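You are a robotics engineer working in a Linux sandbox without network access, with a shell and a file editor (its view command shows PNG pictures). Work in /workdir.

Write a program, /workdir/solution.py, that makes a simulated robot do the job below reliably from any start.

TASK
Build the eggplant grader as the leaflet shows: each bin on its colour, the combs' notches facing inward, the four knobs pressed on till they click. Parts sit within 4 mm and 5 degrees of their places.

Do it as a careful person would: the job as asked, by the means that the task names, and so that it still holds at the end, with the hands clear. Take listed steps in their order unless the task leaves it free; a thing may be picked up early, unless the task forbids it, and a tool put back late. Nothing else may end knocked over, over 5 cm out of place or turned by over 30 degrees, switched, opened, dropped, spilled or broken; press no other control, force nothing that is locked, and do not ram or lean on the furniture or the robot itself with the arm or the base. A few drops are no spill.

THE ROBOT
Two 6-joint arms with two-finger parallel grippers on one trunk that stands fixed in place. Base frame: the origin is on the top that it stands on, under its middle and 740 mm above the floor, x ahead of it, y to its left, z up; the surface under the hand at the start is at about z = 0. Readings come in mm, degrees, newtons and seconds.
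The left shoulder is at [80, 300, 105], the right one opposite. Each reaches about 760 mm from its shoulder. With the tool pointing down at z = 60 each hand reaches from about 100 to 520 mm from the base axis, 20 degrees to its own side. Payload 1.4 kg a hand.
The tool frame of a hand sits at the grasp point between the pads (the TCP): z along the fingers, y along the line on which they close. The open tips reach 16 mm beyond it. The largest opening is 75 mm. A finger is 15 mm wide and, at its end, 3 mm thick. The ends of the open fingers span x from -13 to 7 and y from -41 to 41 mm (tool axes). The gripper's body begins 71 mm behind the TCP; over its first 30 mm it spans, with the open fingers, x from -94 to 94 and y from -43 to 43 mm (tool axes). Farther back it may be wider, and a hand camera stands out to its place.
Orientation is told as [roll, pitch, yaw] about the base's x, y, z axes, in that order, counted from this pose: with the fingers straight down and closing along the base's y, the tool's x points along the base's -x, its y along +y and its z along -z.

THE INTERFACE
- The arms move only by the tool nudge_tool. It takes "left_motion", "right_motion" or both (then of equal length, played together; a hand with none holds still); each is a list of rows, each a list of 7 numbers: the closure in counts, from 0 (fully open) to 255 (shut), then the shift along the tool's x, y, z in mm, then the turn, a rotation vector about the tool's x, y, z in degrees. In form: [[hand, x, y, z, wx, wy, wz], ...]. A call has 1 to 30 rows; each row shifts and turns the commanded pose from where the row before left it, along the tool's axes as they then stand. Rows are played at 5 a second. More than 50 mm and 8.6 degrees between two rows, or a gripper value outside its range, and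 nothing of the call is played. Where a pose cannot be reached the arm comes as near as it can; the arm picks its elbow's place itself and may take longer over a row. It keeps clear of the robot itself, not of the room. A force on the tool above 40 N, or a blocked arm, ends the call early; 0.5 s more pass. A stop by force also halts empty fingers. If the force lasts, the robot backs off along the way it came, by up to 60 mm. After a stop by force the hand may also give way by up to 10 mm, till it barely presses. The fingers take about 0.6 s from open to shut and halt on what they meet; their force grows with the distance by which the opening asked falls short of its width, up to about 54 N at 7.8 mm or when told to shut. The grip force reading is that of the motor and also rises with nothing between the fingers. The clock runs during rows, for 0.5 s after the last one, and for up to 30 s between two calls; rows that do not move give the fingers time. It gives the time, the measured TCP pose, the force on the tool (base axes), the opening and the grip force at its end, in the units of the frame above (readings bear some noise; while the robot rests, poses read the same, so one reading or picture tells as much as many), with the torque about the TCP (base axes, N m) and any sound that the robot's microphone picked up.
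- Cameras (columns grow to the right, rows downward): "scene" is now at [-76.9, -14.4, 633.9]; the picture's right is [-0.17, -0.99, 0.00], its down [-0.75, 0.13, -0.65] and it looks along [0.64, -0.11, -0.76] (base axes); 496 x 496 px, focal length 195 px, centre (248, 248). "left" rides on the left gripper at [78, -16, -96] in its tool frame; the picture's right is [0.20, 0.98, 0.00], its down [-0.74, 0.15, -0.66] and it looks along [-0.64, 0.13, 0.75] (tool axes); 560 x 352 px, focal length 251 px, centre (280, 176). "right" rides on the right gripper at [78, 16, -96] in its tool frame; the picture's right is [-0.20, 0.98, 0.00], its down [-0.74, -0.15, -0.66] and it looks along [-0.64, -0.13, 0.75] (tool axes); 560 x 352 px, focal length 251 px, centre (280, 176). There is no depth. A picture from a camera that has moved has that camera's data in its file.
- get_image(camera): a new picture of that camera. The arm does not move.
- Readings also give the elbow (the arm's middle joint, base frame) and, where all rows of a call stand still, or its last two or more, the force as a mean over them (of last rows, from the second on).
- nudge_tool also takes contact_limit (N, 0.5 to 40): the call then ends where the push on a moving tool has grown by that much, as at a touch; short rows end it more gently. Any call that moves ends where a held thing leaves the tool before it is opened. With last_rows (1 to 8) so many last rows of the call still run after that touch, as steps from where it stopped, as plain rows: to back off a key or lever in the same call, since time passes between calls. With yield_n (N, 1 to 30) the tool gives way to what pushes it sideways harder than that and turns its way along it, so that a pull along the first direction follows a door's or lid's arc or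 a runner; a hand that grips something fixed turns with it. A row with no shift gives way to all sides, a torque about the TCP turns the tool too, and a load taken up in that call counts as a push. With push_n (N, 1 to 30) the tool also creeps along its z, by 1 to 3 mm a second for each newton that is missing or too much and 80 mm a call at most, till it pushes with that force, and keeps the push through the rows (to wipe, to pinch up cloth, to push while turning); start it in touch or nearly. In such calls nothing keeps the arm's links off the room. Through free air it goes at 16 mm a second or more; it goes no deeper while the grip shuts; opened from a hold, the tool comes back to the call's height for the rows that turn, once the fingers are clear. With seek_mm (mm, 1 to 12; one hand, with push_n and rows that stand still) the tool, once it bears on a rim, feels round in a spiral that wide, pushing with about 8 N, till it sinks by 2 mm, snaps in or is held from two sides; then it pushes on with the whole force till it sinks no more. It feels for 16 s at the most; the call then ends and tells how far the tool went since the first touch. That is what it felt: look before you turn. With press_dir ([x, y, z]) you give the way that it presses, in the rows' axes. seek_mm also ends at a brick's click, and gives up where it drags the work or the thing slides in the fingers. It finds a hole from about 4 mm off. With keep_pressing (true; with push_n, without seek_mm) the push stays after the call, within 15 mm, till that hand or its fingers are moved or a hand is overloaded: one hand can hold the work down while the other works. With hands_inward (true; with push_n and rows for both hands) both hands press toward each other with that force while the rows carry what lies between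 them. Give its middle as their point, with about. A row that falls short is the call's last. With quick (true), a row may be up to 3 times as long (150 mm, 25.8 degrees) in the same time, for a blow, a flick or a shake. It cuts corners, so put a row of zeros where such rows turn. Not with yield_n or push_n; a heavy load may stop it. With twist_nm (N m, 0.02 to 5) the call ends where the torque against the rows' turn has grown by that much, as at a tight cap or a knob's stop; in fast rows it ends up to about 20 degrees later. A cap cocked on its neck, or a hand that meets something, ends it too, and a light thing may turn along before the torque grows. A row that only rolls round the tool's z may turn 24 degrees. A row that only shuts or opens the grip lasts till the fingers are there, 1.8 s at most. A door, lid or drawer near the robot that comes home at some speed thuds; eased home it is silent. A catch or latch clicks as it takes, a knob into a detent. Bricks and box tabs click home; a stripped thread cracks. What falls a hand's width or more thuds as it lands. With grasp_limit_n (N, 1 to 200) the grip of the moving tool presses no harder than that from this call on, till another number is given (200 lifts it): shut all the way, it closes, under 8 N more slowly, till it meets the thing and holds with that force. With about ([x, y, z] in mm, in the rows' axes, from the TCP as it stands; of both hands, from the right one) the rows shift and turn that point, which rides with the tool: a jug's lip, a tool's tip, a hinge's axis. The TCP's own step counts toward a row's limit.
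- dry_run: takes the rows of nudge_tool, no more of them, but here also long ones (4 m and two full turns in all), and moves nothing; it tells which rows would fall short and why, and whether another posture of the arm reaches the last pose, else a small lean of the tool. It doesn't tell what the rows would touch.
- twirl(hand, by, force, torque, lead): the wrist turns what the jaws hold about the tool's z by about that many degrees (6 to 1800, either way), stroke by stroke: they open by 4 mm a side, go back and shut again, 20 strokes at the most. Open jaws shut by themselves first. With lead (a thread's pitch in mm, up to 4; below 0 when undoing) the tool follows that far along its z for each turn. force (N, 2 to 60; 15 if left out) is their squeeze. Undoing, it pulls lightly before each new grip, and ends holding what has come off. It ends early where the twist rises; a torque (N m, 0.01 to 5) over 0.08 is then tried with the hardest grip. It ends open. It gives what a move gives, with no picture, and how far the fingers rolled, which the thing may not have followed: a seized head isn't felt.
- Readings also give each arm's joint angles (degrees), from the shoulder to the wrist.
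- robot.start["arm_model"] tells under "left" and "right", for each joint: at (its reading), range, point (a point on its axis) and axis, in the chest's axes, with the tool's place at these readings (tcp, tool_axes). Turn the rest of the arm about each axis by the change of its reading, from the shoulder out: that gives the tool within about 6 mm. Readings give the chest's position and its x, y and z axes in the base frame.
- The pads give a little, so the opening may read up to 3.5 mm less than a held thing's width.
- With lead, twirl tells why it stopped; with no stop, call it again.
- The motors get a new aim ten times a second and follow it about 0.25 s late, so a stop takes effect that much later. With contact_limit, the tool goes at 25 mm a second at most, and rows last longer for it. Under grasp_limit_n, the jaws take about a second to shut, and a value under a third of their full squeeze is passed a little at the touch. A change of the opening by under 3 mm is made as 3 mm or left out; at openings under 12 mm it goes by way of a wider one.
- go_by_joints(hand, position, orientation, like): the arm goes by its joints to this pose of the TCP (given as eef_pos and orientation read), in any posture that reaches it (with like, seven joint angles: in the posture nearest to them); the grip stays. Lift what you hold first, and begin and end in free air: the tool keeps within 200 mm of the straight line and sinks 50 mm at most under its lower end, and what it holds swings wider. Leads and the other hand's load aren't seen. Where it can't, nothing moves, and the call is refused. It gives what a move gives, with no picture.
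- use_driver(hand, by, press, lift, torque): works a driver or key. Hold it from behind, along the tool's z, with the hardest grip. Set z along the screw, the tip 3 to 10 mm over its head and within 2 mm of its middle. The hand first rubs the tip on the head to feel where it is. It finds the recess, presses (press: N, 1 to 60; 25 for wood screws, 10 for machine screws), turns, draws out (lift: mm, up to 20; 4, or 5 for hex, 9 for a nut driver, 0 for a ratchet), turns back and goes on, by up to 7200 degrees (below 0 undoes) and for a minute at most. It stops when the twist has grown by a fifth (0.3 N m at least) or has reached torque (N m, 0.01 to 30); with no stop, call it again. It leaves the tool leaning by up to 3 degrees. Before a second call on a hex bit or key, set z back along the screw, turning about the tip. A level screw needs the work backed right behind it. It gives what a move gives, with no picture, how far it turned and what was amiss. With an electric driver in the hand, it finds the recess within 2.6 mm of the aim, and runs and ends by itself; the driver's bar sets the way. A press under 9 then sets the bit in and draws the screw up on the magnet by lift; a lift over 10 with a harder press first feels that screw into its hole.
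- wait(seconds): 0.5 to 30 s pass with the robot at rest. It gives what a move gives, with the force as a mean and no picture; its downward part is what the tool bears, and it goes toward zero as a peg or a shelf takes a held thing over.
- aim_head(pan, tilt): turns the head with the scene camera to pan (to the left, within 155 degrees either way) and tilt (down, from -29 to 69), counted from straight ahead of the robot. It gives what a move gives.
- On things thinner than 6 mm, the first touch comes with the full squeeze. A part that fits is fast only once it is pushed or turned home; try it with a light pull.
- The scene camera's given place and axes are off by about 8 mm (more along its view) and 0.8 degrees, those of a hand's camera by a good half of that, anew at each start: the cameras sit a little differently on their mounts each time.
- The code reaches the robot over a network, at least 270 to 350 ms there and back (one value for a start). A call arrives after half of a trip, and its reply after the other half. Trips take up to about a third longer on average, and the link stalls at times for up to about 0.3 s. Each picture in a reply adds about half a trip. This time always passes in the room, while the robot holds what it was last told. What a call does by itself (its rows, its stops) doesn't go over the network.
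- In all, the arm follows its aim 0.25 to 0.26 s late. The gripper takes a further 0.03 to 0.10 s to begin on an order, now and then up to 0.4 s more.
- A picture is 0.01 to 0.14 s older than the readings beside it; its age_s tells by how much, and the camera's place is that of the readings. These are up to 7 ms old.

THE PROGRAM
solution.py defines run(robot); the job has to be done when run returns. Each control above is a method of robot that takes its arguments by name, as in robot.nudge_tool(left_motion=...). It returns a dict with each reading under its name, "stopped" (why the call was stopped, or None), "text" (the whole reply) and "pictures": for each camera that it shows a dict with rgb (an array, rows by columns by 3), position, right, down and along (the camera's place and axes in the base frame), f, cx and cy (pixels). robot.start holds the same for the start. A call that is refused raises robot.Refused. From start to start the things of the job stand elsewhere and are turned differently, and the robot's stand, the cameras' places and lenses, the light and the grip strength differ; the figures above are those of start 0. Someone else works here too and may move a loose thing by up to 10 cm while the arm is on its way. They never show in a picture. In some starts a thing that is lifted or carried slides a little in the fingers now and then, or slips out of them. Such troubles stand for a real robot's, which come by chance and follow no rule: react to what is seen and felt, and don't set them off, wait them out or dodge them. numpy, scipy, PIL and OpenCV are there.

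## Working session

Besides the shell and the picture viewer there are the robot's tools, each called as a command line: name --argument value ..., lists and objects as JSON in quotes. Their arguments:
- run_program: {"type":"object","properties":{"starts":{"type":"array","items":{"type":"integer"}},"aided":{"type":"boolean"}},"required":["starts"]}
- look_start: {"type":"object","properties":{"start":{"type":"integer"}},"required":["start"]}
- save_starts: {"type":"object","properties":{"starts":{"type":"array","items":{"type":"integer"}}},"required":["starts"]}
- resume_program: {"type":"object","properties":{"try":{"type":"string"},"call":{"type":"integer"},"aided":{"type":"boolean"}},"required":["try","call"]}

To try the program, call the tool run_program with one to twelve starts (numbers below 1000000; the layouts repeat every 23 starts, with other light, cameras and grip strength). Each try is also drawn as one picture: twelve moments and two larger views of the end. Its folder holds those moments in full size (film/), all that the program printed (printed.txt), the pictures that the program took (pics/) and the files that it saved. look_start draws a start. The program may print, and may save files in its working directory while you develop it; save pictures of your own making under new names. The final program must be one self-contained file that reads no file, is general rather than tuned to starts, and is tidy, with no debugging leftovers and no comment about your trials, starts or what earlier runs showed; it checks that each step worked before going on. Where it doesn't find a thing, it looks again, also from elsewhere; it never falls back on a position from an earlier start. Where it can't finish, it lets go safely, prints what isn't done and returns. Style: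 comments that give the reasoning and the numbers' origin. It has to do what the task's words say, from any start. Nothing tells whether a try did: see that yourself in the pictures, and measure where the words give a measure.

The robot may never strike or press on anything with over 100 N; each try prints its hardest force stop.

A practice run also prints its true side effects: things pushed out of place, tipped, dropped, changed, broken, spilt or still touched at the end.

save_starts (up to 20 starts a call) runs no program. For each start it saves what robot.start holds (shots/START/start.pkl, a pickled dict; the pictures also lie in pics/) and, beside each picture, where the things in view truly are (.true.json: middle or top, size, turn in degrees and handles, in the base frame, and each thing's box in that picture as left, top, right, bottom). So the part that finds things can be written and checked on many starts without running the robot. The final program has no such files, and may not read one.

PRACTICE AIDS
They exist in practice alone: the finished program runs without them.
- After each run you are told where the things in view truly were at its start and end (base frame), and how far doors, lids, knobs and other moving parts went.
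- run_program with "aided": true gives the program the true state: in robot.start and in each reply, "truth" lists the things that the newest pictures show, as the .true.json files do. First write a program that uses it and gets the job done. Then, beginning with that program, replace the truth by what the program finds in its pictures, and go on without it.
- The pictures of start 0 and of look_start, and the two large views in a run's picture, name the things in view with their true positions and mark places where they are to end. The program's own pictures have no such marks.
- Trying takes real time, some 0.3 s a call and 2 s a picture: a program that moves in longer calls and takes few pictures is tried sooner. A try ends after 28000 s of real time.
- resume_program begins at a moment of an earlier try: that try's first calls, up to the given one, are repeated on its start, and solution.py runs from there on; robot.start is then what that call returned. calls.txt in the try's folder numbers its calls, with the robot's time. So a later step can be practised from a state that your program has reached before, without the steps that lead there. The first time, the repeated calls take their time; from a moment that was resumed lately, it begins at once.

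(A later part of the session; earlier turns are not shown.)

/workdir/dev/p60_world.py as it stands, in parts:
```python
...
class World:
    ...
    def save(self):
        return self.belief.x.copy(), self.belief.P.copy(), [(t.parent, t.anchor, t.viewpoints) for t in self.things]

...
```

run_program --starts '[149,150,151,152,153,154,155,156,157,158,159,160]' --aided false

```text
start 149: the program ran to its end; ended at 1531 s after 729 calls; force stops 0; side effects: none; picture: runs/047_start149/film.png
truly, at the start (base frame, mm): grader base middle [320.0, -112.0, 16.0], turned -156.0 degrees; size bin middle [291.0, -403.0, 20.0], turned -92.0 degrees; size bin middle [300.0, -327.0, 20.0], turned -90.0 degrees; size bin middle [249.0, -570.0, 20.0], turned -19.0 degrees; size bin middle [574.0, -487.0, 20.0], turned -84.0 degrees; tall comb middle [316.0, 163.0, 72.0], turned -98.0 degrees; keeper bar middle [225.0, 248.0, 7.0], turned -85.0 degrees; short comb middle [309.0, 109.0, 60.0], turned -98.0 degrees; keeper bar middle [323.0, 329.0, 7.0], turned -93.0 degrees; grading rod middle [542.0, 248.0, 18.0], turned 175.0 degrees; grading rod middle [573.0, 246.0, 18.0], turned 175.0 degrees; grading rod middle [604.0, 243.0, 18.0], turned 175.0 degrees; grading rod middle [635.0, 240.0, 18.0], turned 175.0 degrees; push knob middle [420.0, -504.0, 9.0], turned 105.0 degrees; push knob middle [463.0, -365.0, 9.0], turned -94.0 degrees; push knob middle [424.0, -328.0, 9.0], turned -162.0 degrees
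truly, at the end (base frame, mm): grader base middle [320.0, -112.0, 16.0], turned -156.0 degrees; size bin middle [403.0, -75.0, 32.0], turned -156.0 degrees; size bin middle [347.0, -98.0, 32.0], turned -156.0 degrees; size bin middle [292.0, -124.0, 32.0], turned -156.0 degrees; size bin middle [237.0, -149.0, 32.0], turned 24.0 degrees; tall comb middle [447.0, -54.0, 76.0], turned -156.0 degrees; keeper bar middle [192.0, -170.0, 99.0], turned -156.0 degrees; short comb middle [192.0, -169.0, 64.0], turned -156.0 degrees; keeper bar middle [447.0, -55.0, 124.0], turned -156.0 degrees; grading rod middle [343.0, -169.0, 97.0], turned -30.0 degrees; grading rod middle [326.0, -131.0, 97.0], turned -59.0 degrees; grading rod middle [292.0, -57.0, 97.0], turned 98.0 degrees; grading rod middle [310.0, -95.0, 97.0], turned -63.0 degrees; push knob middle [231.0, -255.0, 116.0], turned 85.0 degrees; push knob middle [409.0, 31.0, 141.0], turned 65.0 degrees; push knob middle [486.0, -140.0, 141.0], turned 178.0 degrees
the grader is built

start 150: the program ran to its end; ended at 1523 s after 728 calls; force stops 0; side effects: none; picture: runs/047_start150/film.png
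truly, at the start (base frame, mm): grader base middle [306.0, -101.0, 16.0], turned -82.0 degrees; size bin middle [192.0, -431.0, 20.0], turned -107.0 degrees; size bin middle [256.0, -332.0, 20.0], turned -91.0 degrees; size bin middle [220.0, -579.0, 20.0], turned 124.0 degrees; size bin middle [608.0, -486.0, 20.0], turned -86.0 degrees; tall comb middle [330.0, 170.0, 72.0], turned -90.0 degrees; keeper bar middle [341.0, 222.0, 7.0], turned -93.0 degrees; short comb middle [330.0, 116.0, 60.0], turned -90.0 degrees; keeper bar middle [382.0, 354.0, 7.0], turned 111.0 degrees; grading rod middle [545.0, 251.0, 18.0], turned 172.0 degrees; grading rod middle [575.0, 247.0, 18.0], turned 172.0 degrees; grading rod middle [606.0, 243.0, 18.0], turned 172.0 degrees; grading rod middle [637.0, 238.0, 18.0], turned 172.0 degrees; push knob middle [510.0, -352.0, 9.0], turned -145.0 degrees; push knob middle [474.0, -60.0, 9.0], turned -157.0 degrees; push knob middle [497.0, -511.0, 9.0], turned 75.0 degrees
truly, at the end (base frame, mm): grader base middle [306.0, -101.0, 16.0], turned -82.0 degrees; size bin middle [294.0, -10.0, 32.0], turned -82.0 degrees; size bin middle [303.0, -70.0, 32.0], turned -82.0 degrees; size bin middle [312.0, -130.0, 32.0], turned -82.0 degrees; size bin middle [320.0, -191.0, 32.0], turned 97.0 degrees; tall comb middle [286.0, 36.0, 76.0], turned -82.0 degrees; keeper bar middle [325.0, -238.0, 99.0], turned -82.0 degrees; short comb middle [326.0, -239.0, 64.0], turned -82.0 degrees; keeper bar middle [286.0, 36.0, 124.0], turned 98.0 degrees; grading rod middle [286.0, -105.0, 97.0], turned 17.0 degrees; grading rod middle [245.0, -109.0, 98.0], turned 7.0 degrees; grading rod middle [327.0, -98.0, 97.0], turned 21.0 degrees;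 grading rod middle [367.0, -92.0, 97.0], turned -176.0 degrees; push knob middle [233.0, -252.0, 116.0], turned 147.0 degrees; push knob middle [379.0, 49.0, 141.0], turned -59.0 degrees; push knob middle [193.0, 23.0, 141.0], turned 142.0 degrees
the grader is built

start 151: the program ran to its end; ended at 1469 s after 698 calls; force stops 0; side effects: none; picture: runs/047_start151/film.png
truly, at the start (base frame, mm): grader base middle [353.0, -108.0, 16.0], turned -84.0 degrees; size bin middle [248.0, -426.0, 20.0], turned -95.0 degrees; size bin middle [303.0, -338.0, 20.0], turned -94.0 degrees; size bin middle [220.0, -579.0, 20.0], turned -149.0 degrees; size bin middle [418.0, -425.0, 20.0], turned -87.0 degrees; tall comb middle [332.0, 170.0, 72.0], turned -81.0 degrees; keeper bar middle [228.0, 260.0, 7.0], turned -84.0 degrees; short comb middle [340.0, 117.0, 60.0], turned -81.0 degrees; keeper bar middle [285.0, 382.0, 7.0], turned 54.0 degrees; grading rod middle [523.0, 262.0, 18.0], turned 176.0 degrees; grading rod middle [554.0, 260.0, 18.0], turned 176.0 degrees; grading rod middle [585.0, 258.0, 18.0], turned 176.0 degrees; grading rod middle [616.0, 256.0, 18.0], turned 176.0 degrees; push knob middle [544.0, -423.0, 9.0], turned -110.0 degrees; push knob middle [386.0, -492.0, 9.0], turned 19.0 degrees; push knob middle [474.0, -530.0, 9.0], turned -129.0 degrees
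truly, at the end (base frame, mm): grader base middle [353.0, -108.0, 16.0], turned -84.0 degrees; size bin middle [346.0, -17.0, 32.0], turned -85.0 degrees; size bin middle [351.0, -78.0, 32.0], turned -84.0 degrees; size bin middle [357.0, -138.0, 32.0], turned -84.0 degrees; size bin middle [362.0, -199.0, 32.0], turned -84.0 degrees; tall comb middle [340.0, 30.0, 76.0], turned -85.0 degrees; keeper bar middle [367.0, -246.0, 99.0], turned 96.0 degrees; short comb middle [367.0, -247.0, 64.0], turned -84.0 degrees; keeper bar middle [341.0, 30.0, 124.0], turned 96.0 degrees; grading rod middle [334.0, -112.0, 97.0], turned 154.0 degrees; grading rod middle [293.0, -116.0, 97.0], turned 5.0 degrees; grading rod middle [415.0, -103.0, 97.0], turned 17.0 degrees; grading rod middle [374.0, -105.0, 98.0], turned 13.0 degrees; push knob middle [247.0, 21.0, 141.0], turned -120.0 degrees; push knob middle [434.0, 39.0, 141.0], turned 55.0 degrees; push knob middle [461.0, -237.0, 116.0], turned -152.0 degrees
the grader is built

start 152: the program ran to its end; ended at 1676 s after 787 calls; force stops 0; side effects: none; picture: runs/047_start152/film.png
truly, at the start (base frame, mm): grader base middle [355.0, -102.0, 16.0], turned -90.0 degrees; size bin middle [224.0, -416.0, 20.0], turned -86.0 degrees; size bin middle [290.0, -325.0, 20.0], turned -83.0 degrees; size bin middle [186.0, -545.0, 20.0], turned 49.0 degrees; size bin middle [471.0, -458.0, 20.0], turned -86.0 degrees; tall comb middle [336.0, 156.0, 72.0], turned -90.0 degrees; keeper bar middle [241.0, 224.0, 7.0], turned -85.0 degrees; short comb middle [336.0, 102.0, 60.0], turned -90.0 degrees; keeper bar middle [338.0, 334.0, 7.0], turned 89.0 degrees; grading rod middle [506.0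, 224.0, 18.0], turned -177.0 degrees; grading rod middle [537.0, 225.0, 18.0], turned -177.0 degrees; grading rod middle [568.0, 227.0, 18.0], turned -177.0 degrees; grading rod middle [598.0, 228.0, 18.0], turned -177.0 degrees; push knob middle [359.0, -427.0, 9.0], turned -29.0 degrees; push knob middle [419.0, -320.0, 9.0], turned 25.0 degrees; push knob middle [458.0, -382.0, 9.0], turned -70.0 degrees
truly, at the end (base frame, mm): grader base middle [355.0, -102.0, 16.0], turned -90.0 degrees; size bin middle [356.0, -10.0, 32.0], turned -90.0 degrees; size bin middle [356.0, -72.0, 32.0], turned -90.0 degrees; size bin middle [357.0, -131.0, 32.0], turned 90.0 degrees; size bin middle [354.0, -193.0, 32.0], turned -90.0 degrees; tall comb middle [355.0, 37.0, 76.0], turned -90.0 degrees; keeper bar middle [355.0, -241.0, 99.0], turned 90.0 degrees; short comb middle [355.0, -241.0, 64.0], turned -90.0 degrees; keeper bar middle [355.0, 37.0, 124.0], turned 90.0 degrees; grading rod middle [417.0, -102.0, 97.0], turned 35.0 degrees; grading rod middle [294.0, -103.0, 97.0], turned 26.0 degrees; grading rod middle [334.0, -103.0, 97.0], turned 29.0 degrees; grading rod middle [377.0, -103.0, 97.0], turned 172.0 degrees; push knob middle [449.0, -241.0, 116.0], turned 31.0 degrees; push knob middle [261.0, -241.0, 116.0], turned 84.0 degrees; push knob middle [261.0, 37.0, 141.0], turned -72.0 degrees
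the knob slipped out; trying anew
the grader is built

start 153: the program ran to its end; ended at 1722 s after 809 calls; force stops 0; side effects: none; picture: runs/047_start153/film.png
truly, at the start (base frame, mm): grader base middle [392.0, -107.0, 16.0], turned -86.0 degrees; size bin middle [114.0, -478.0, 20.0], turned -38.0 degrees; size bin middle [278.0, -357.0, 20.0], turned -101.0 degrees; size bin middle [283.0, -512.0, 20.0], turned 27.0 degrees; size bin middle [496.0, -523.0, 20.0], turned -157.0 degrees; tall comb middle [222.0, 191.0, 72.0], turned -71.0 degrees; keeper bar middle [242.0, 283.0, 7.0], turned -84.0 degrees; short comb middle [239.0, 140.0, 60.0], turned -71.0 degrees; keeper bar middle [245.0, 409.0, 7.0], turned 112.0 degrees; grading rod middle [523.0, 265.0, 18.0], turned 157.0 degrees; grading rod middle [551.0, 253.0, 18.0], turned 157.0 degrees; grading rod middle [580.0, 241.0, 18.0], turned 157.0 degrees; grading rod middle [608.0, 229.0, 18.0], turned 157.0 degrees; push knob middle [453.0, -348.0, 9.0], turned -156.0 degrees; push knob middle [393.0, -413.0, 9.0], turned -135.0 degrees; push knob middle [626.0, -398.0, 9.0], turned -64.0 degrees
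truly, at the end (base frame, mm): grader base middle [392.0, -107.0, 16.0], turned -86.0 degrees; size bin middle [385.0, -16.0, 32.0], turned 93.0 degrees; size bin middle [390.0, -77.0, 32.0], turned -86.0 degrees; size bin middle [393.0, -138.0, 32.0], turned 93.0 degrees; size bin middle [396.0, -199.0, 32.0], turned -87.0 degrees; tall comb middle [383.0, 32.0, 76.0], turned -86.0 degrees; keeper bar middle [401.0, -246.0, 99.0], turned -87.0 degrees; short comb middle [401.0, -246.0, 64.0], turned -87.0 degrees; keeper bar middle [383.0, 32.0, 124.0], turned 93.0 degrees; grading rod middle [371.0, -110.0, 97.0], turned 12.0 degrees; grading rod middle [330.0, -113.0, 97.0], turned 3.0 degrees; grading rod middle [411.0, -107.0, 97.0], turned 11.0 degrees; grading rod middle [454.0, -106.0, 97.0], turned 15.0 degrees; push knob middle [307.0, -252.0, 116.0], turned 132.0 degrees; push knob middle [495.0, -241.0, 116.0], turned 168.0 degrees; push knob middle [289.0, 26.0, 141.0], turned 158.0 degrees
no way to take the knob to its place; trying anew
the grader is built

start 154: the program ran to its end; ended at 1429 s after 700 calls; force stops 0; side effects: none; picture: runs/047_start154/film.png
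truly, at the start (base frame, mm): grader base middle [355.0, -102.0, 16.0], turned -90.0 degrees; size bin middle [300.0, -426.0, 20.0], turned -90.0 degrees; size bin middle [262.0, -332.0, 20.0], turned -89.0 degrees; size bin middle [289.0, -558.0, 20.0], turned 149.0 degrees; size bin middle [529.0, -517.0, 20.0], turned -180.0 degrees; tall comb middle [340.0, 162.0, 72.0], turned -86.0 degrees; keeper bar middle [359.0, 224.0, 7.0], turned -93.0 degrees; short comb middle [344.0, 108.0, 60.0], turned -86.0 degrees; keeper bar middle [264.0, 353.0, 7.0], turned -36.0 degrees; grading rod middle [501.0, 226.0, 18.0], turned -179.0 degrees; grading rod middle [532.0, 226.0, 18.0], turned -179.0 degrees; grading rod middle [563.0, 226.0, 18.0], turned -179.0 degrees; grading rod middle [594.0, 227.0, 18.0], turned -179.0 degrees; push knob middle [397.0, -306.0, 9.0], turned -73.0 degrees; push knob middle [562.0, -405.0, 9.0], turned 8.0 degrees; push knob middle [492.0, -292.0, 9.0], turned -38.0 degrees
truly, at the end (base frame, mm): grader base middle [355.0, -102.0, 16.0], turned -90.0 degrees; size bin middle [353.0, -11.0, 32.0], turned -90.0 degrees; size bin middle [355.0, -72.0, 32.0], turned -90.0 degrees; size bin middle [355.0, -132.0, 32.0], turned -90.0 degrees; size bin middle [354.0, -192.0, 32.0], turned -90.0 degrees; tall comb middle [355.0, 37.0, 76.0], turned -90.0 degrees; keeper bar middle [354.0, 37.0, 124.0], turned -90.0 degrees; short comb middle [355.0, -241.0, 64.0], turned -90.0 degrees; keeper bar middle [355.0, -241.0, 99.0], turned 90.0 degrees; grading rod middle [416.0, -102.0, 97.0], turned 35.0 degrees; grading rod middle [293.0, -104.0, 97.0], turned 25.0 degrees; grading rod middle [376.0, -104.0, 97.0], turned 32.0 degrees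; grading rod middle [336.0, -104.0, 97.0], turned 168.0 degrees; push knob middle [261.0, -241.0, 116.0], turned -163.0 degrees; push knob middle [449.0, -241.0, 116.0], turned -51.0 degrees; push knob middle [261.0, 37.0, 141.0], turned -128.0 degrees
the grader is built

start 155: the program ran to its end; ended at 1715 s after 788 calls; force stops 0; side effects: none; picture: runs/047_start155/film.png
truly, at the start (base frame, mm): grader base middle [354.0, -98.0, 16.0], turned -89.0 degrees; size bin middle [246.0, -459.0, 20.0], turned 93.0 degrees; size bin middle [276.0, -366.0, 20.0], turned -87.0 degrees; size bin middle [308.0, -585.0, 20.0], turned 118.0 degrees; size bin middle [536.0, -448.0, 20.0], turned -92.0 degrees; tall comb middle [265.0, 160.0, 72.0], turned -91.0 degrees; keeper bar middle [316.0, 373.0, 7.0], turned -93.0 degrees; short comb middle [264.0, 106.0, 60.0], turned -91.0 degrees; keeper bar middle [259.0, 319.0, 7.0], turned -86.0 degrees; grading rod middle [543.0, 215.0, 18.0], turned -154.0 degrees; grading rod middle [571.0, 228.0, 18.0], turned -154.0 degrees; grading rod middle [599.0, 242.0, 18.0], turned -154.0 degrees; grading rod middle [627.0, 255.0, 18.0], turned -154.0 degrees; push knob middle [428.0, -414.0, 9.0], turned -121.0 degrees; push knob middle [439.0, -339.0, 9.0], turned -135.0 degrees; push knob middle [481.0, -565.0, 9.0], turned -68.0 degrees
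truly, at the end (base frame, mm): grader base middle [354.0, -98.0, 16.0], turned -89.0 degrees; size bin middle [354.0, -7.0, 32.0], turned 90.0 degrees; size bin middle [355.0, -67.0, 32.0], turned -89.0 degrees; size bin middle [354.0, -127.0, 32.0], turned 90.0 degrees; size bin middle [355.0, -190.0, 32.0], turned -89.0 degrees; tall comb middle [353.0, 40.0, 76.0], turned -89.0 degrees; keeper bar middle [353.0, 39.0, 124.0], turned -89.0 degrees; short comb middle [356.0, -237.0, 64.0], turned -89.0 degrees; keeper bar middle [356.0, -237.0, 99.0], turned 91.0 degrees; grading rod middle [334.0, -100.0, 97.0], turned 30.0 degrees; grading rod middle [293.0, -101.0, 97.0], turned 145.0 degrees; grading rod middle [375.0, -99.0, 97.0], turned 33.0 degrees; grading rod middle [416.0, -97.0, 98.0], turned -174.0 degrees; push knob middle [262.0, -238.0, 116.0], turned -107.0 degrees; push knob middle [450.0, -236.0, 116.0], turned -120.0 degrees; push knob middle [259.0, 38.0, 141.0], turned -23.0 degrees
the rod slipped out; trying anew
the grader is built

start 156: the program ran to its end; ended at 1641 s after 802 calls; force stops 0; side effects: none; picture: runs/047_start156/film.png
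truly, at the start (base frame, mm): grader base middle [355.0, -102.0, 16.0], turned -90.0 degrees; size bin middle [270.0, -414.0, 20.0], turned -91.0 degrees; size bin middle [319.0, -311.0, 20.0], turned -90.0 degrees; size bin middle [266.0, -557.0, 20.0], turned 36.0 degrees; size bin middle [473.0, -525.0, 20.0], turned 150.0 degrees; tall comb middle [336.0, 166.0, 72.0], turned -94.0 degrees; keeper bar middle [106.0, 153.0, 7.0], turned -88.0 degrees; short comb middle [332.0, 112.0, 60.0], turned -94.0 degrees; keeper bar middle [256.0, 292.0, 7.0], turned -117.0 degrees; grading rod middle [527.0, 266.0, 18.0], turned 167.0 degrees; grading rod middle [557.0, 259.0, 18.0], turned 167.0 degrees; grading rod middle [587.0, 252.0, 18.0], turned 167.0 degrees; grading rod middle [617.0, 245.0, 18.0], turned 167.0 degrees; push knob middle [132.0, -198.0, 9.0], turned 158.0 degrees; push knob middle [424.0, -377.0, 9.0], turned 35.0 degrees; push knob middle [600.0, -432.0, 9.0], turned 118.0 degrees
truly, at the end (base frame, mm): grader base middle [355.0, -102.0, 16.0], turned -90.0 degrees; size bin middle [355.0, -11.0, 32.0], turned -90.0 degrees; size bin middle [356.0, -71.0, 32.0], turned -90.0 degrees; size bin middle [355.0, -132.0, 32.0], turned 90.0 degrees; size bin middle [353.0, -194.0, 32.0], turned -90.0 degrees; tall comb middle [355.0, 37.0, 76.0], turned -90.0 degrees; keeper bar middle [355.0, -241.0, 99.0], turned -90.0 degrees; short comb middle [355.0, -241.0, 64.0], turned -90.0 degrees; keeper bar middle [354.0, 37.0, 124.0], turned -90.0 degrees; grading rod middle [417.0, -102.0, 97.0], turned 11.0 degrees; grading rod middle [335.0, -103.0, 97.0], turned 3.0 degrees; grading rod middle [376.0, -103.0, 97.0], turned 8.0 degrees; grading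 rod middle [294.0, -103.0, 97.0], turned -1.0 degrees; push knob middle [449.0, -241.0, 116.0], turned 7.0 degrees; push knob middle [449.0, 36.0, 141.0], turned -82.0 degrees; push knob middle [261.0, -241.0, 116.0], turned 4.0 degrees
truly, parts that move: desk fan vanes turns from 0 (shut) to 180 (open) degrees: 0 at the start, 0 to 0 on the way, 0 at the end
the grader is built

start 157: the program ran to its end; ended at 1433 s after 684 calls; force stops 0; side effects: none; picture: runs/047_start157/film.png
truly, at the start (base frame, mm): grader base middle [339.0, -81.0, 16.0], turned -90.0 degrees; size bin middle [244.0, -442.0, 20.0], turned -100.0 degrees; size bin middle [372.0, -342.0, 20.0], turned -101.0 degrees; size bin middle [411.0, -582.0, 20.0], turned -131.0 degrees; size bin middle [553.0, -451.0, 20.0], turned 96.0 degrees; tall comb middle [306.0, 183.0, 72.0], turned -92.0 degrees; keeper bar middle [336.0, 241.0, 7.0], turned -85.0 degrees; short comb middle [304.0, 129.0, 60.0], turned -92.0 degrees; keeper bar middle [344.0, 373.0, 7.0], turned 50.0 degrees; grading rod middle [484.0, 271.0, 18.0], turned -175.0 degrees; grading rod middle [514.0, 274.0, 18.0], turned -175.0 degrees; grading rod middle [545.0, 276.0, 18.0], turned -175.0 degrees; grading rod middle [576.0, 279.0, 18.0], turned -175.0 degrees; push knob middle [497.0, -189.0, 9.0], turned -148.0 degrees; push knob middle [382.0, -429.0, 9.0], turned 69.0 degrees; push knob middle [499.0, -85.0, 9.0], turned -51.0 degrees
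truly, at the end (base frame, mm): grader base middle [339.0, -81.0, 16.0], turned -90.0 degrees; size bin middle [339.0, 10.0, 32.0], turned -90.0 degrees; size bin middle [338.0, -50.0, 32.0], turned -90.0 degrees; size bin middle [340.0, -111.0, 32.0], turned -90.0 degrees; size bin middle [339.0, -174.0, 32.0], turned -90.0 degrees; tall comb middle [338.0, 58.0, 76.0], turned -89.0 degrees; keeper bar middle [340.0, -220.0, 99.0], turned 90.0 degrees; short comb middle [341.0, -220.0, 64.0], turned -90.0 degrees; keeper bar middle [338.0, 58.0, 124.0], turned 90.0 degrees; grading rod middle [278.0, -83.0, 97.0], turned 26.0 degrees; grading rod middle [319.0, -82.0, 97.0], turned 168.0 degrees; grading rod middle [360.0, -81.0, 97.0], turned 33.0 degrees; grading rod middle [401.0, -81.0, 97.0], turned 155.0 degrees; push knob middle [247.0, -221.0, 116.0], turned 139.0 degrees; push knob middle [244.0, 57.0, 141.0], turned -170.0 degrees; push knob middle [435.0, -220.0, 116.0], turned -140.0 degrees
the grader is built

start 158: the program ran to its end; ended at 1618 s after 775 calls; force stops 0; side effects: none; picture: runs/047_start158/film.png
truly, at the start (base frame, mm): grader base middle [355.0, -102.0, 16.0], turned -90.0 degrees; size bin middle [286.0, -410.0, 20.0], turned -97.0 degrees; size bin middle [362.0, -321.0, 20.0], turned -88.0 degrees; size bin middle [182.0, -565.0, 20.0], turned 68.0 degrees; size bin middle [560.0, -459.0, 20.0], turned 70.0 degrees; tall comb middle [299.0, 182.0, 72.0], turned -84.0 degrees; keeper bar middle [342.0, 247.0, 7.0], turned -87.0 degrees; short comb middle [305.0, 129.0, 60.0], turned -84.0 degrees; keeper bar middle [303.0, 372.0, 7.0], turned 35.0 degrees; grading rod middle [534.0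, 276.0, 18.0], turned 157.0 degrees; grading rod middle [562.0, 264.0, 18.0], turned 157.0 degrees; grading rod middle [591.0, 252.0, 18.0], turned 157.0 degrees; grading rod middle [619.0, 239.0, 18.0], turned 157.0 degrees; push knob middle [509.0, -252.0, 9.0], turned 110.0 degrees; push knob middle [446.0, -520.0, 9.0], turned -61.0 degrees; push knob middle [142.0, -204.0, 9.0], turned -145.0 degrees
truly, at the end (base frame, mm): grader base middle [355.0, -102.0, 16.0], turned -90.0 degrees; size bin middle [356.0, -11.0, 32.0], turned -90.0 degrees; size bin middle [355.0, -72.0, 32.0], turned -90.0 degrees; size bin middle [355.0, -133.0, 32.0], turned -90.0 degrees; size bin middle [357.0, -193.0, 32.0], turned 90.0 degrees; tall comb middle [356.0, 37.0, 76.0], turned -90.0 degrees; keeper bar middle [356.0, 37.0, 124.0], turned -90.0 degrees; short comb middle [355.0, -241.0, 64.0], turned -90.0 degrees; keeper bar middle [355.0, -241.0, 99.0], turned -90.0 degrees; grading rod middle [375.0, -103.0, 97.0], turned 12.0 degrees; grading rod middle [294.0, -104.0, 97.0], turned -1.0 degrees; grading rod middle [417.0, -101.0, 97.0], turned 11.0 degrees; grading rod middle [334.0, -102.0, 97.0], turned 3.0 degrees; push knob middle [262.0, 37.0, 141.0], turned 34.0 degrees; push knob middle [449.0, -241.0, 116.0], turned 28.0 degrees; push knob middle [450.0, 37.0, 141.0], turned -39.0 degrees
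the grader is built

start 159: the program ran to its end; ended at 1511 s after 701 calls; force stops 0; side effects: none; picture: runs/047_start159/film.png
truly, at the start (base frame, mm): grader base middle [355.0, -102.0, 16.0], turned -90.0 degrees; size bin middle [269.0, -403.0, 20.0], turned -89.0 degrees; size bin middle [321.0, -318.0, 20.0], turned -91.0 degrees; size bin middle [385.0, -548.0, 20.0], turned 6.0 degrees; size bin middle [542.0, -491.0, 20.0], turned 71.0 degrees; tall comb middle [309.0, 208.0, 72.0], turned -91.0 degrees; keeper bar middle [229.0, 355.0, 7.0], turned -49.0 degrees; short comb middle [308.0, 154.0, 60.0], turned -91.0 degrees; keeper bar middle [387.0, 356.0, 7.0], turned 152.0 degrees; grading rod middle [536.0, 233.0, 18.0], turned -167.0 degrees; grading rod middle [567.0, 240.0, 18.0], turned -167.0 degrees; grading rod middle [597.0, 247.0, 18.0], turned -167.0 degrees; grading rod middle [627.0, 253.0, 18.0], turned -167.0 degrees; push knob middle [202.0, -79.0, 9.0], turned 47.0 degrees; push knob middle [517.0, -76.0, 9.0], turned -169.0 degrees; push knob middle [126.0, -127.0, 9.0], turned 97.0 degrees
truly, at the end (base frame, mm): grader base middle [355.0, -102.0, 16.0], turned -90.0 degrees; size bin middle [356.0, -11.0, 32.0], turned -90.0 degrees; size bin middle [357.0, -71.0, 32.0], turned -90.0 degrees; size bin middle [355.0, -132.0, 32.0], turned 90.0 degrees; size bin middle [356.0, -194.0, 32.0], turned 90.0 degrees; tall comb middle [356.0, 37.0, 76.0], turned -90.0 degrees; keeper bar middle [356.0, -242.0, 99.0], turned 90.0 degrees; short comb middle [356.0, -241.0, 64.0], turned -90.0 degrees; keeper bar middle [356.0, 37.0, 124.0], turned 90.0 degrees; grading rod middle [376.0, -102.0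, 97.0], turned 33.0 degrees; grading rod middle [335.0, -103.0, 97.0], turned 29.0 degrees; grading rod middle [417.0, -100.0, 98.0], turned 35.0 degrees; grading rod middle [294.0, -104.0, 97.0], turned 145.0 degrees; push knob middle [450.0, 38.0, 141.0], turned 137.0 degrees; push knob middle [450.0, -241.0, 116.0], turned -101.0 degrees; push knob middle [262.0, -241.0, 116.0], turned 100.0 degrees
the grader is built

start 160: the program ran to its end; ended at 1528 s after 694 calls; force stops 0; side effects: none; picture: runs/047_start160/film.png
truly, at the start (base frame, mm): grader base middle [328.0, -86.0, 16.0], turned -91.0 degrees; size bin middle [236.0, -415.0, 20.0], turned -78.0 degrees; size bin middle [256.0, -315.0, 20.0], turned -90.0 degrees; size bin middle [258.0, -566.0, 20.0], turned -25.0 degrees; size bin middle [561.0, -488.0, 20.0], turned 157.0 degrees; tall comb middle [322.0, 207.0, 72.0], turned -113.0 degrees; keeper bar middle [348.0, 390.0, 7.0], turned 100.0 degrees; short comb middle [300.0, 157.0, 60.0], turned -113.0 degrees; keeper bar middle [287.0, 309.0, 7.0], turned -102.0 degrees; grading rod middle [521.0, 242.0, 18.0], turned -164.0 degrees; grading rod middle [550.0, 251.0, 18.0], turned -164.0 degrees; grading rod middle [580.0, 259.0, 18.0], turned -164.0 degrees; grading rod middle [610.0, 268.0, 18.0], turned -164.0 degrees; push knob middle [471.0, -296.0, 9.0], turned 131.0 degrees; push knob middle [382.0, -395.0, 9.0], turned 6.0 degrees; push knob middle [377.0, -446.0, 9.0], turned 122.0 degrees
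truly, at the end (base frame, mm): grader base middle [328.0, -86.0, 16.0], turned -91.0 degrees; size bin middle [330.0, 5.0, 32.0], turned -91.0 degrees; size bin middle [330.0, -55.0, 32.0], turned -91.0 degrees; size bin middle [328.0, -115.0, 32.0], turned 89.0 degrees; size bin middle [326.0, -177.0, 32.0], turned -92.0 degrees; tall comb middle [332.0, 54.0, 76.0], turned -91.0 degrees; keeper bar middle [332.0, 53.0, 124.0], turned 89.0 degrees; short comb middle [326.0, -224.0, 64.0], turned -91.0 degrees; keeper bar middle [326.0, -224.0, 99.0], turned 89.0 degrees; grading rod middle [350.0, -87.0, 97.0], turned 31.0 degrees; grading rod middle [308.0, -86.0, 97.0], turned 167.0 degrees; grading rod middle [267.0, -85.0, 97.0], turned 25.0 degrees; grading rod middle [391.0, -86.0, 97.0], turned 153.0 degrees; push knob middle [232.0, -222.0, 116.0], turned 72.0 degrees; push knob middle [420.0, -226.0, 116.0], turned -9.0 degrees; push knob middle [238.0, 56.0, 141.0], turned 167.0 degrees
the grader is built
```

```bash
cd /workdir && cmp solution.py old/solution_ctx15c.py && echo same && python3 dev/ends.py 47 && ls -la v/a.png && cat dev/ends.py
```

```text
same
-rw-r--r-- 1 agent agent 1988904 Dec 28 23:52 v/a.png
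# python3 dev/ends.py RUN -> v/a.png : the last film frame of each start, enlarged around the grader
import sys,glob,os
from PIL import Image,ImageDraw
D=sorted(glob.glob('/workdir/runs/%03d_start*'%int(sys.argv[1])))
W,H=480,400
out=Image.new('RGB',(W*4,H*((len(D)+3)//4)))
for k,d in enumerate(D):
    im=Image.open(sorted(glob.glob(d+'/film/*.png'))[-1]).convert('RGB');s=1
    im=im.crop([int(v*s) for v in (232,100,436,270)]).resize((W,H),Image.LANCZOS)
    ImageDraw.Draw(im).text((4,4),os.path.basename(d),fill='yellow');out.paste(im,(k%4*W,k//4*H))
out.save('/workdir/v/a.png')
```

View /workdir/v/a.png

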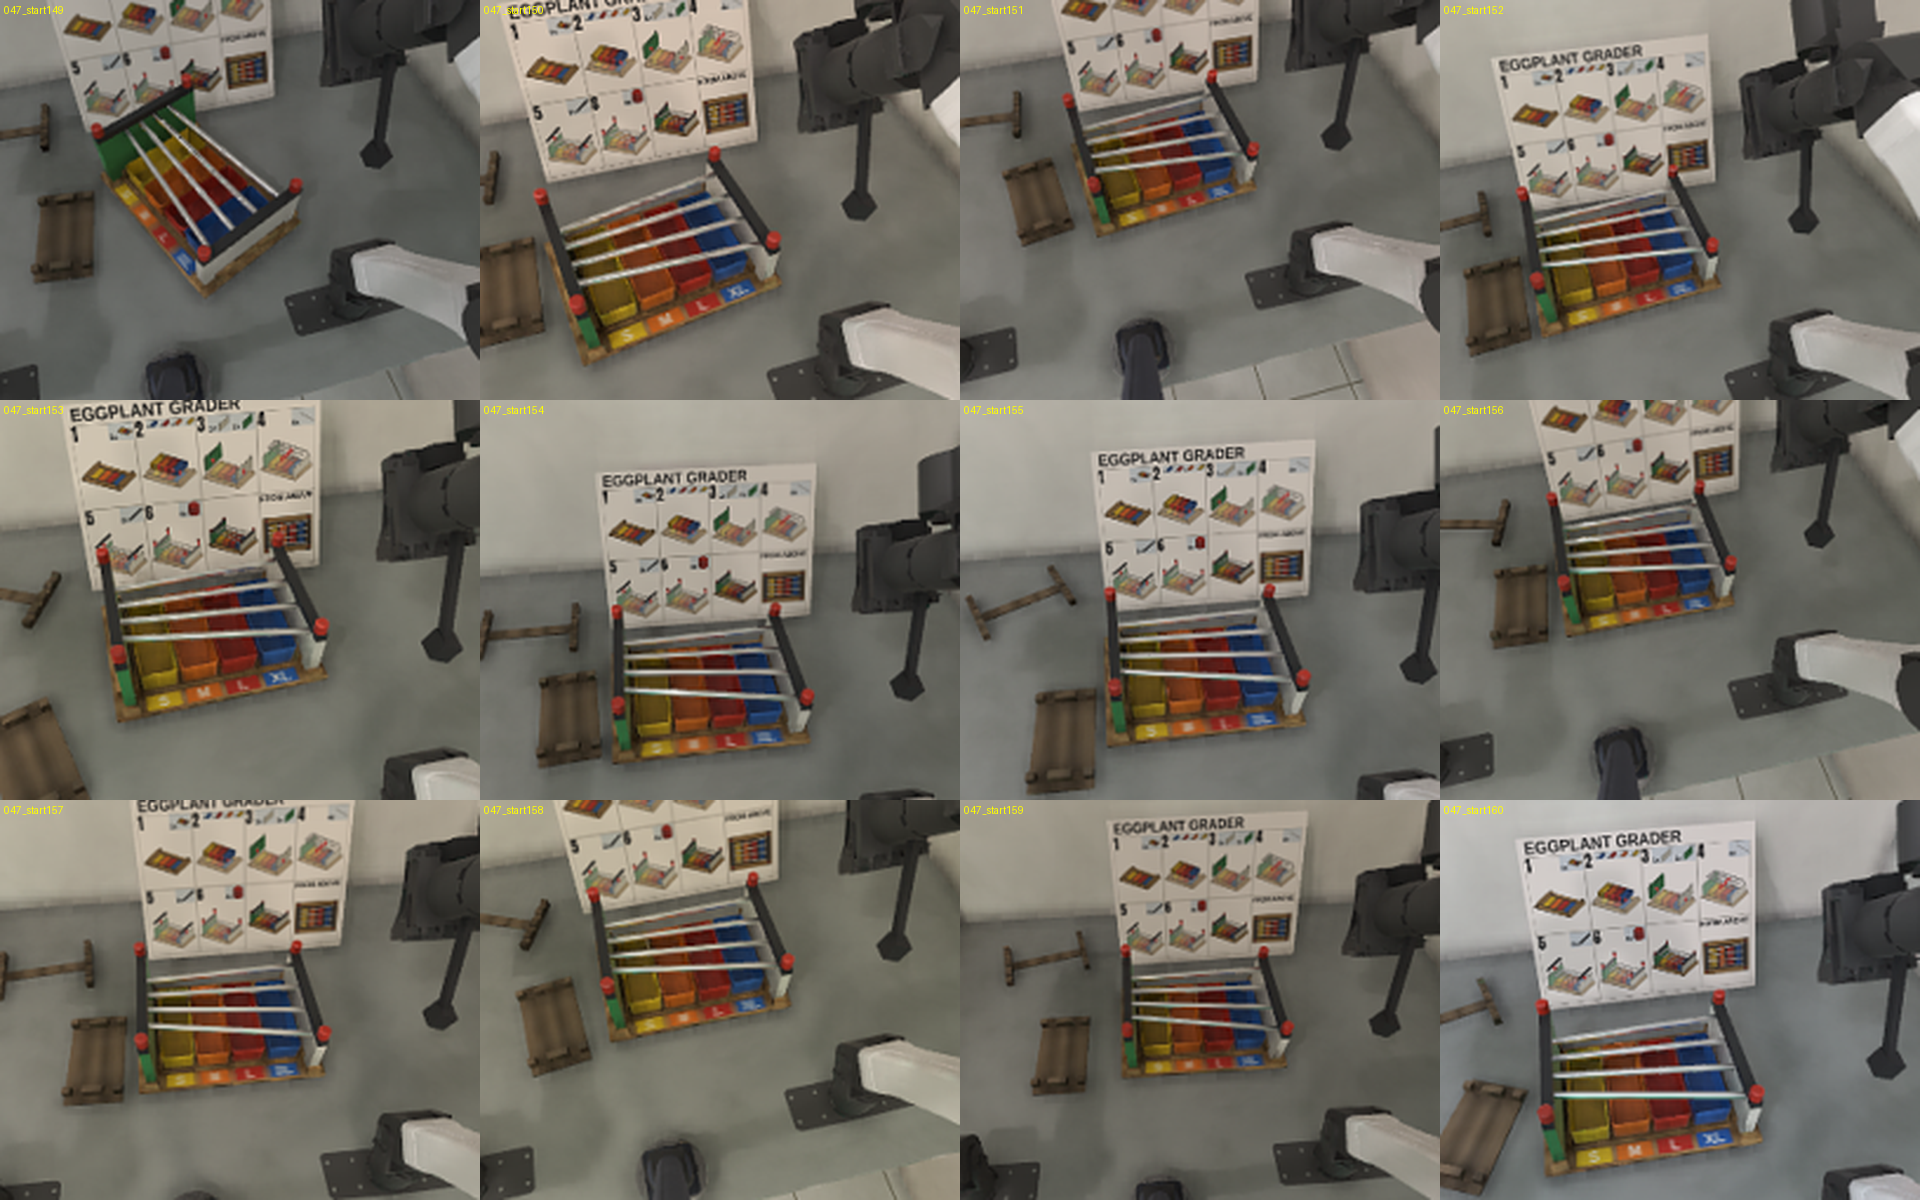

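```bash
cd /workdir && ls runs/047_start149 && ls runs/047_start149/film && cat runs/047_start149/printed.txt | head -60 && python3 - <<'E'
from PIL import Image
import glob
f=sorted(glob.glob('/workdir/runs/047_start149/film/*.png'))
ims=[Image.open(x).convert('RGB') for x in (f[0],f[3],f[-1])]
w,h=ims[0].size
o=Image.new('RGB',(w*3,h))
for k,i in enumerate(ims): o.paste(i,(k*w,0))
o.save('/workdir/v/b.png');print(o.size)
E
```

```text
calls.txt
film
film.png
pics
printed.txt
solution.py
00_0s.png
01_36s.png
02_106s.png
03_161s.png
04_232s.png
05_367s.png
06_505s.png
07_796s.png
08_935s.png
09_1095s.png
10_1347s.png
11_1531s.png
the grader is built
(1920, 400)
```

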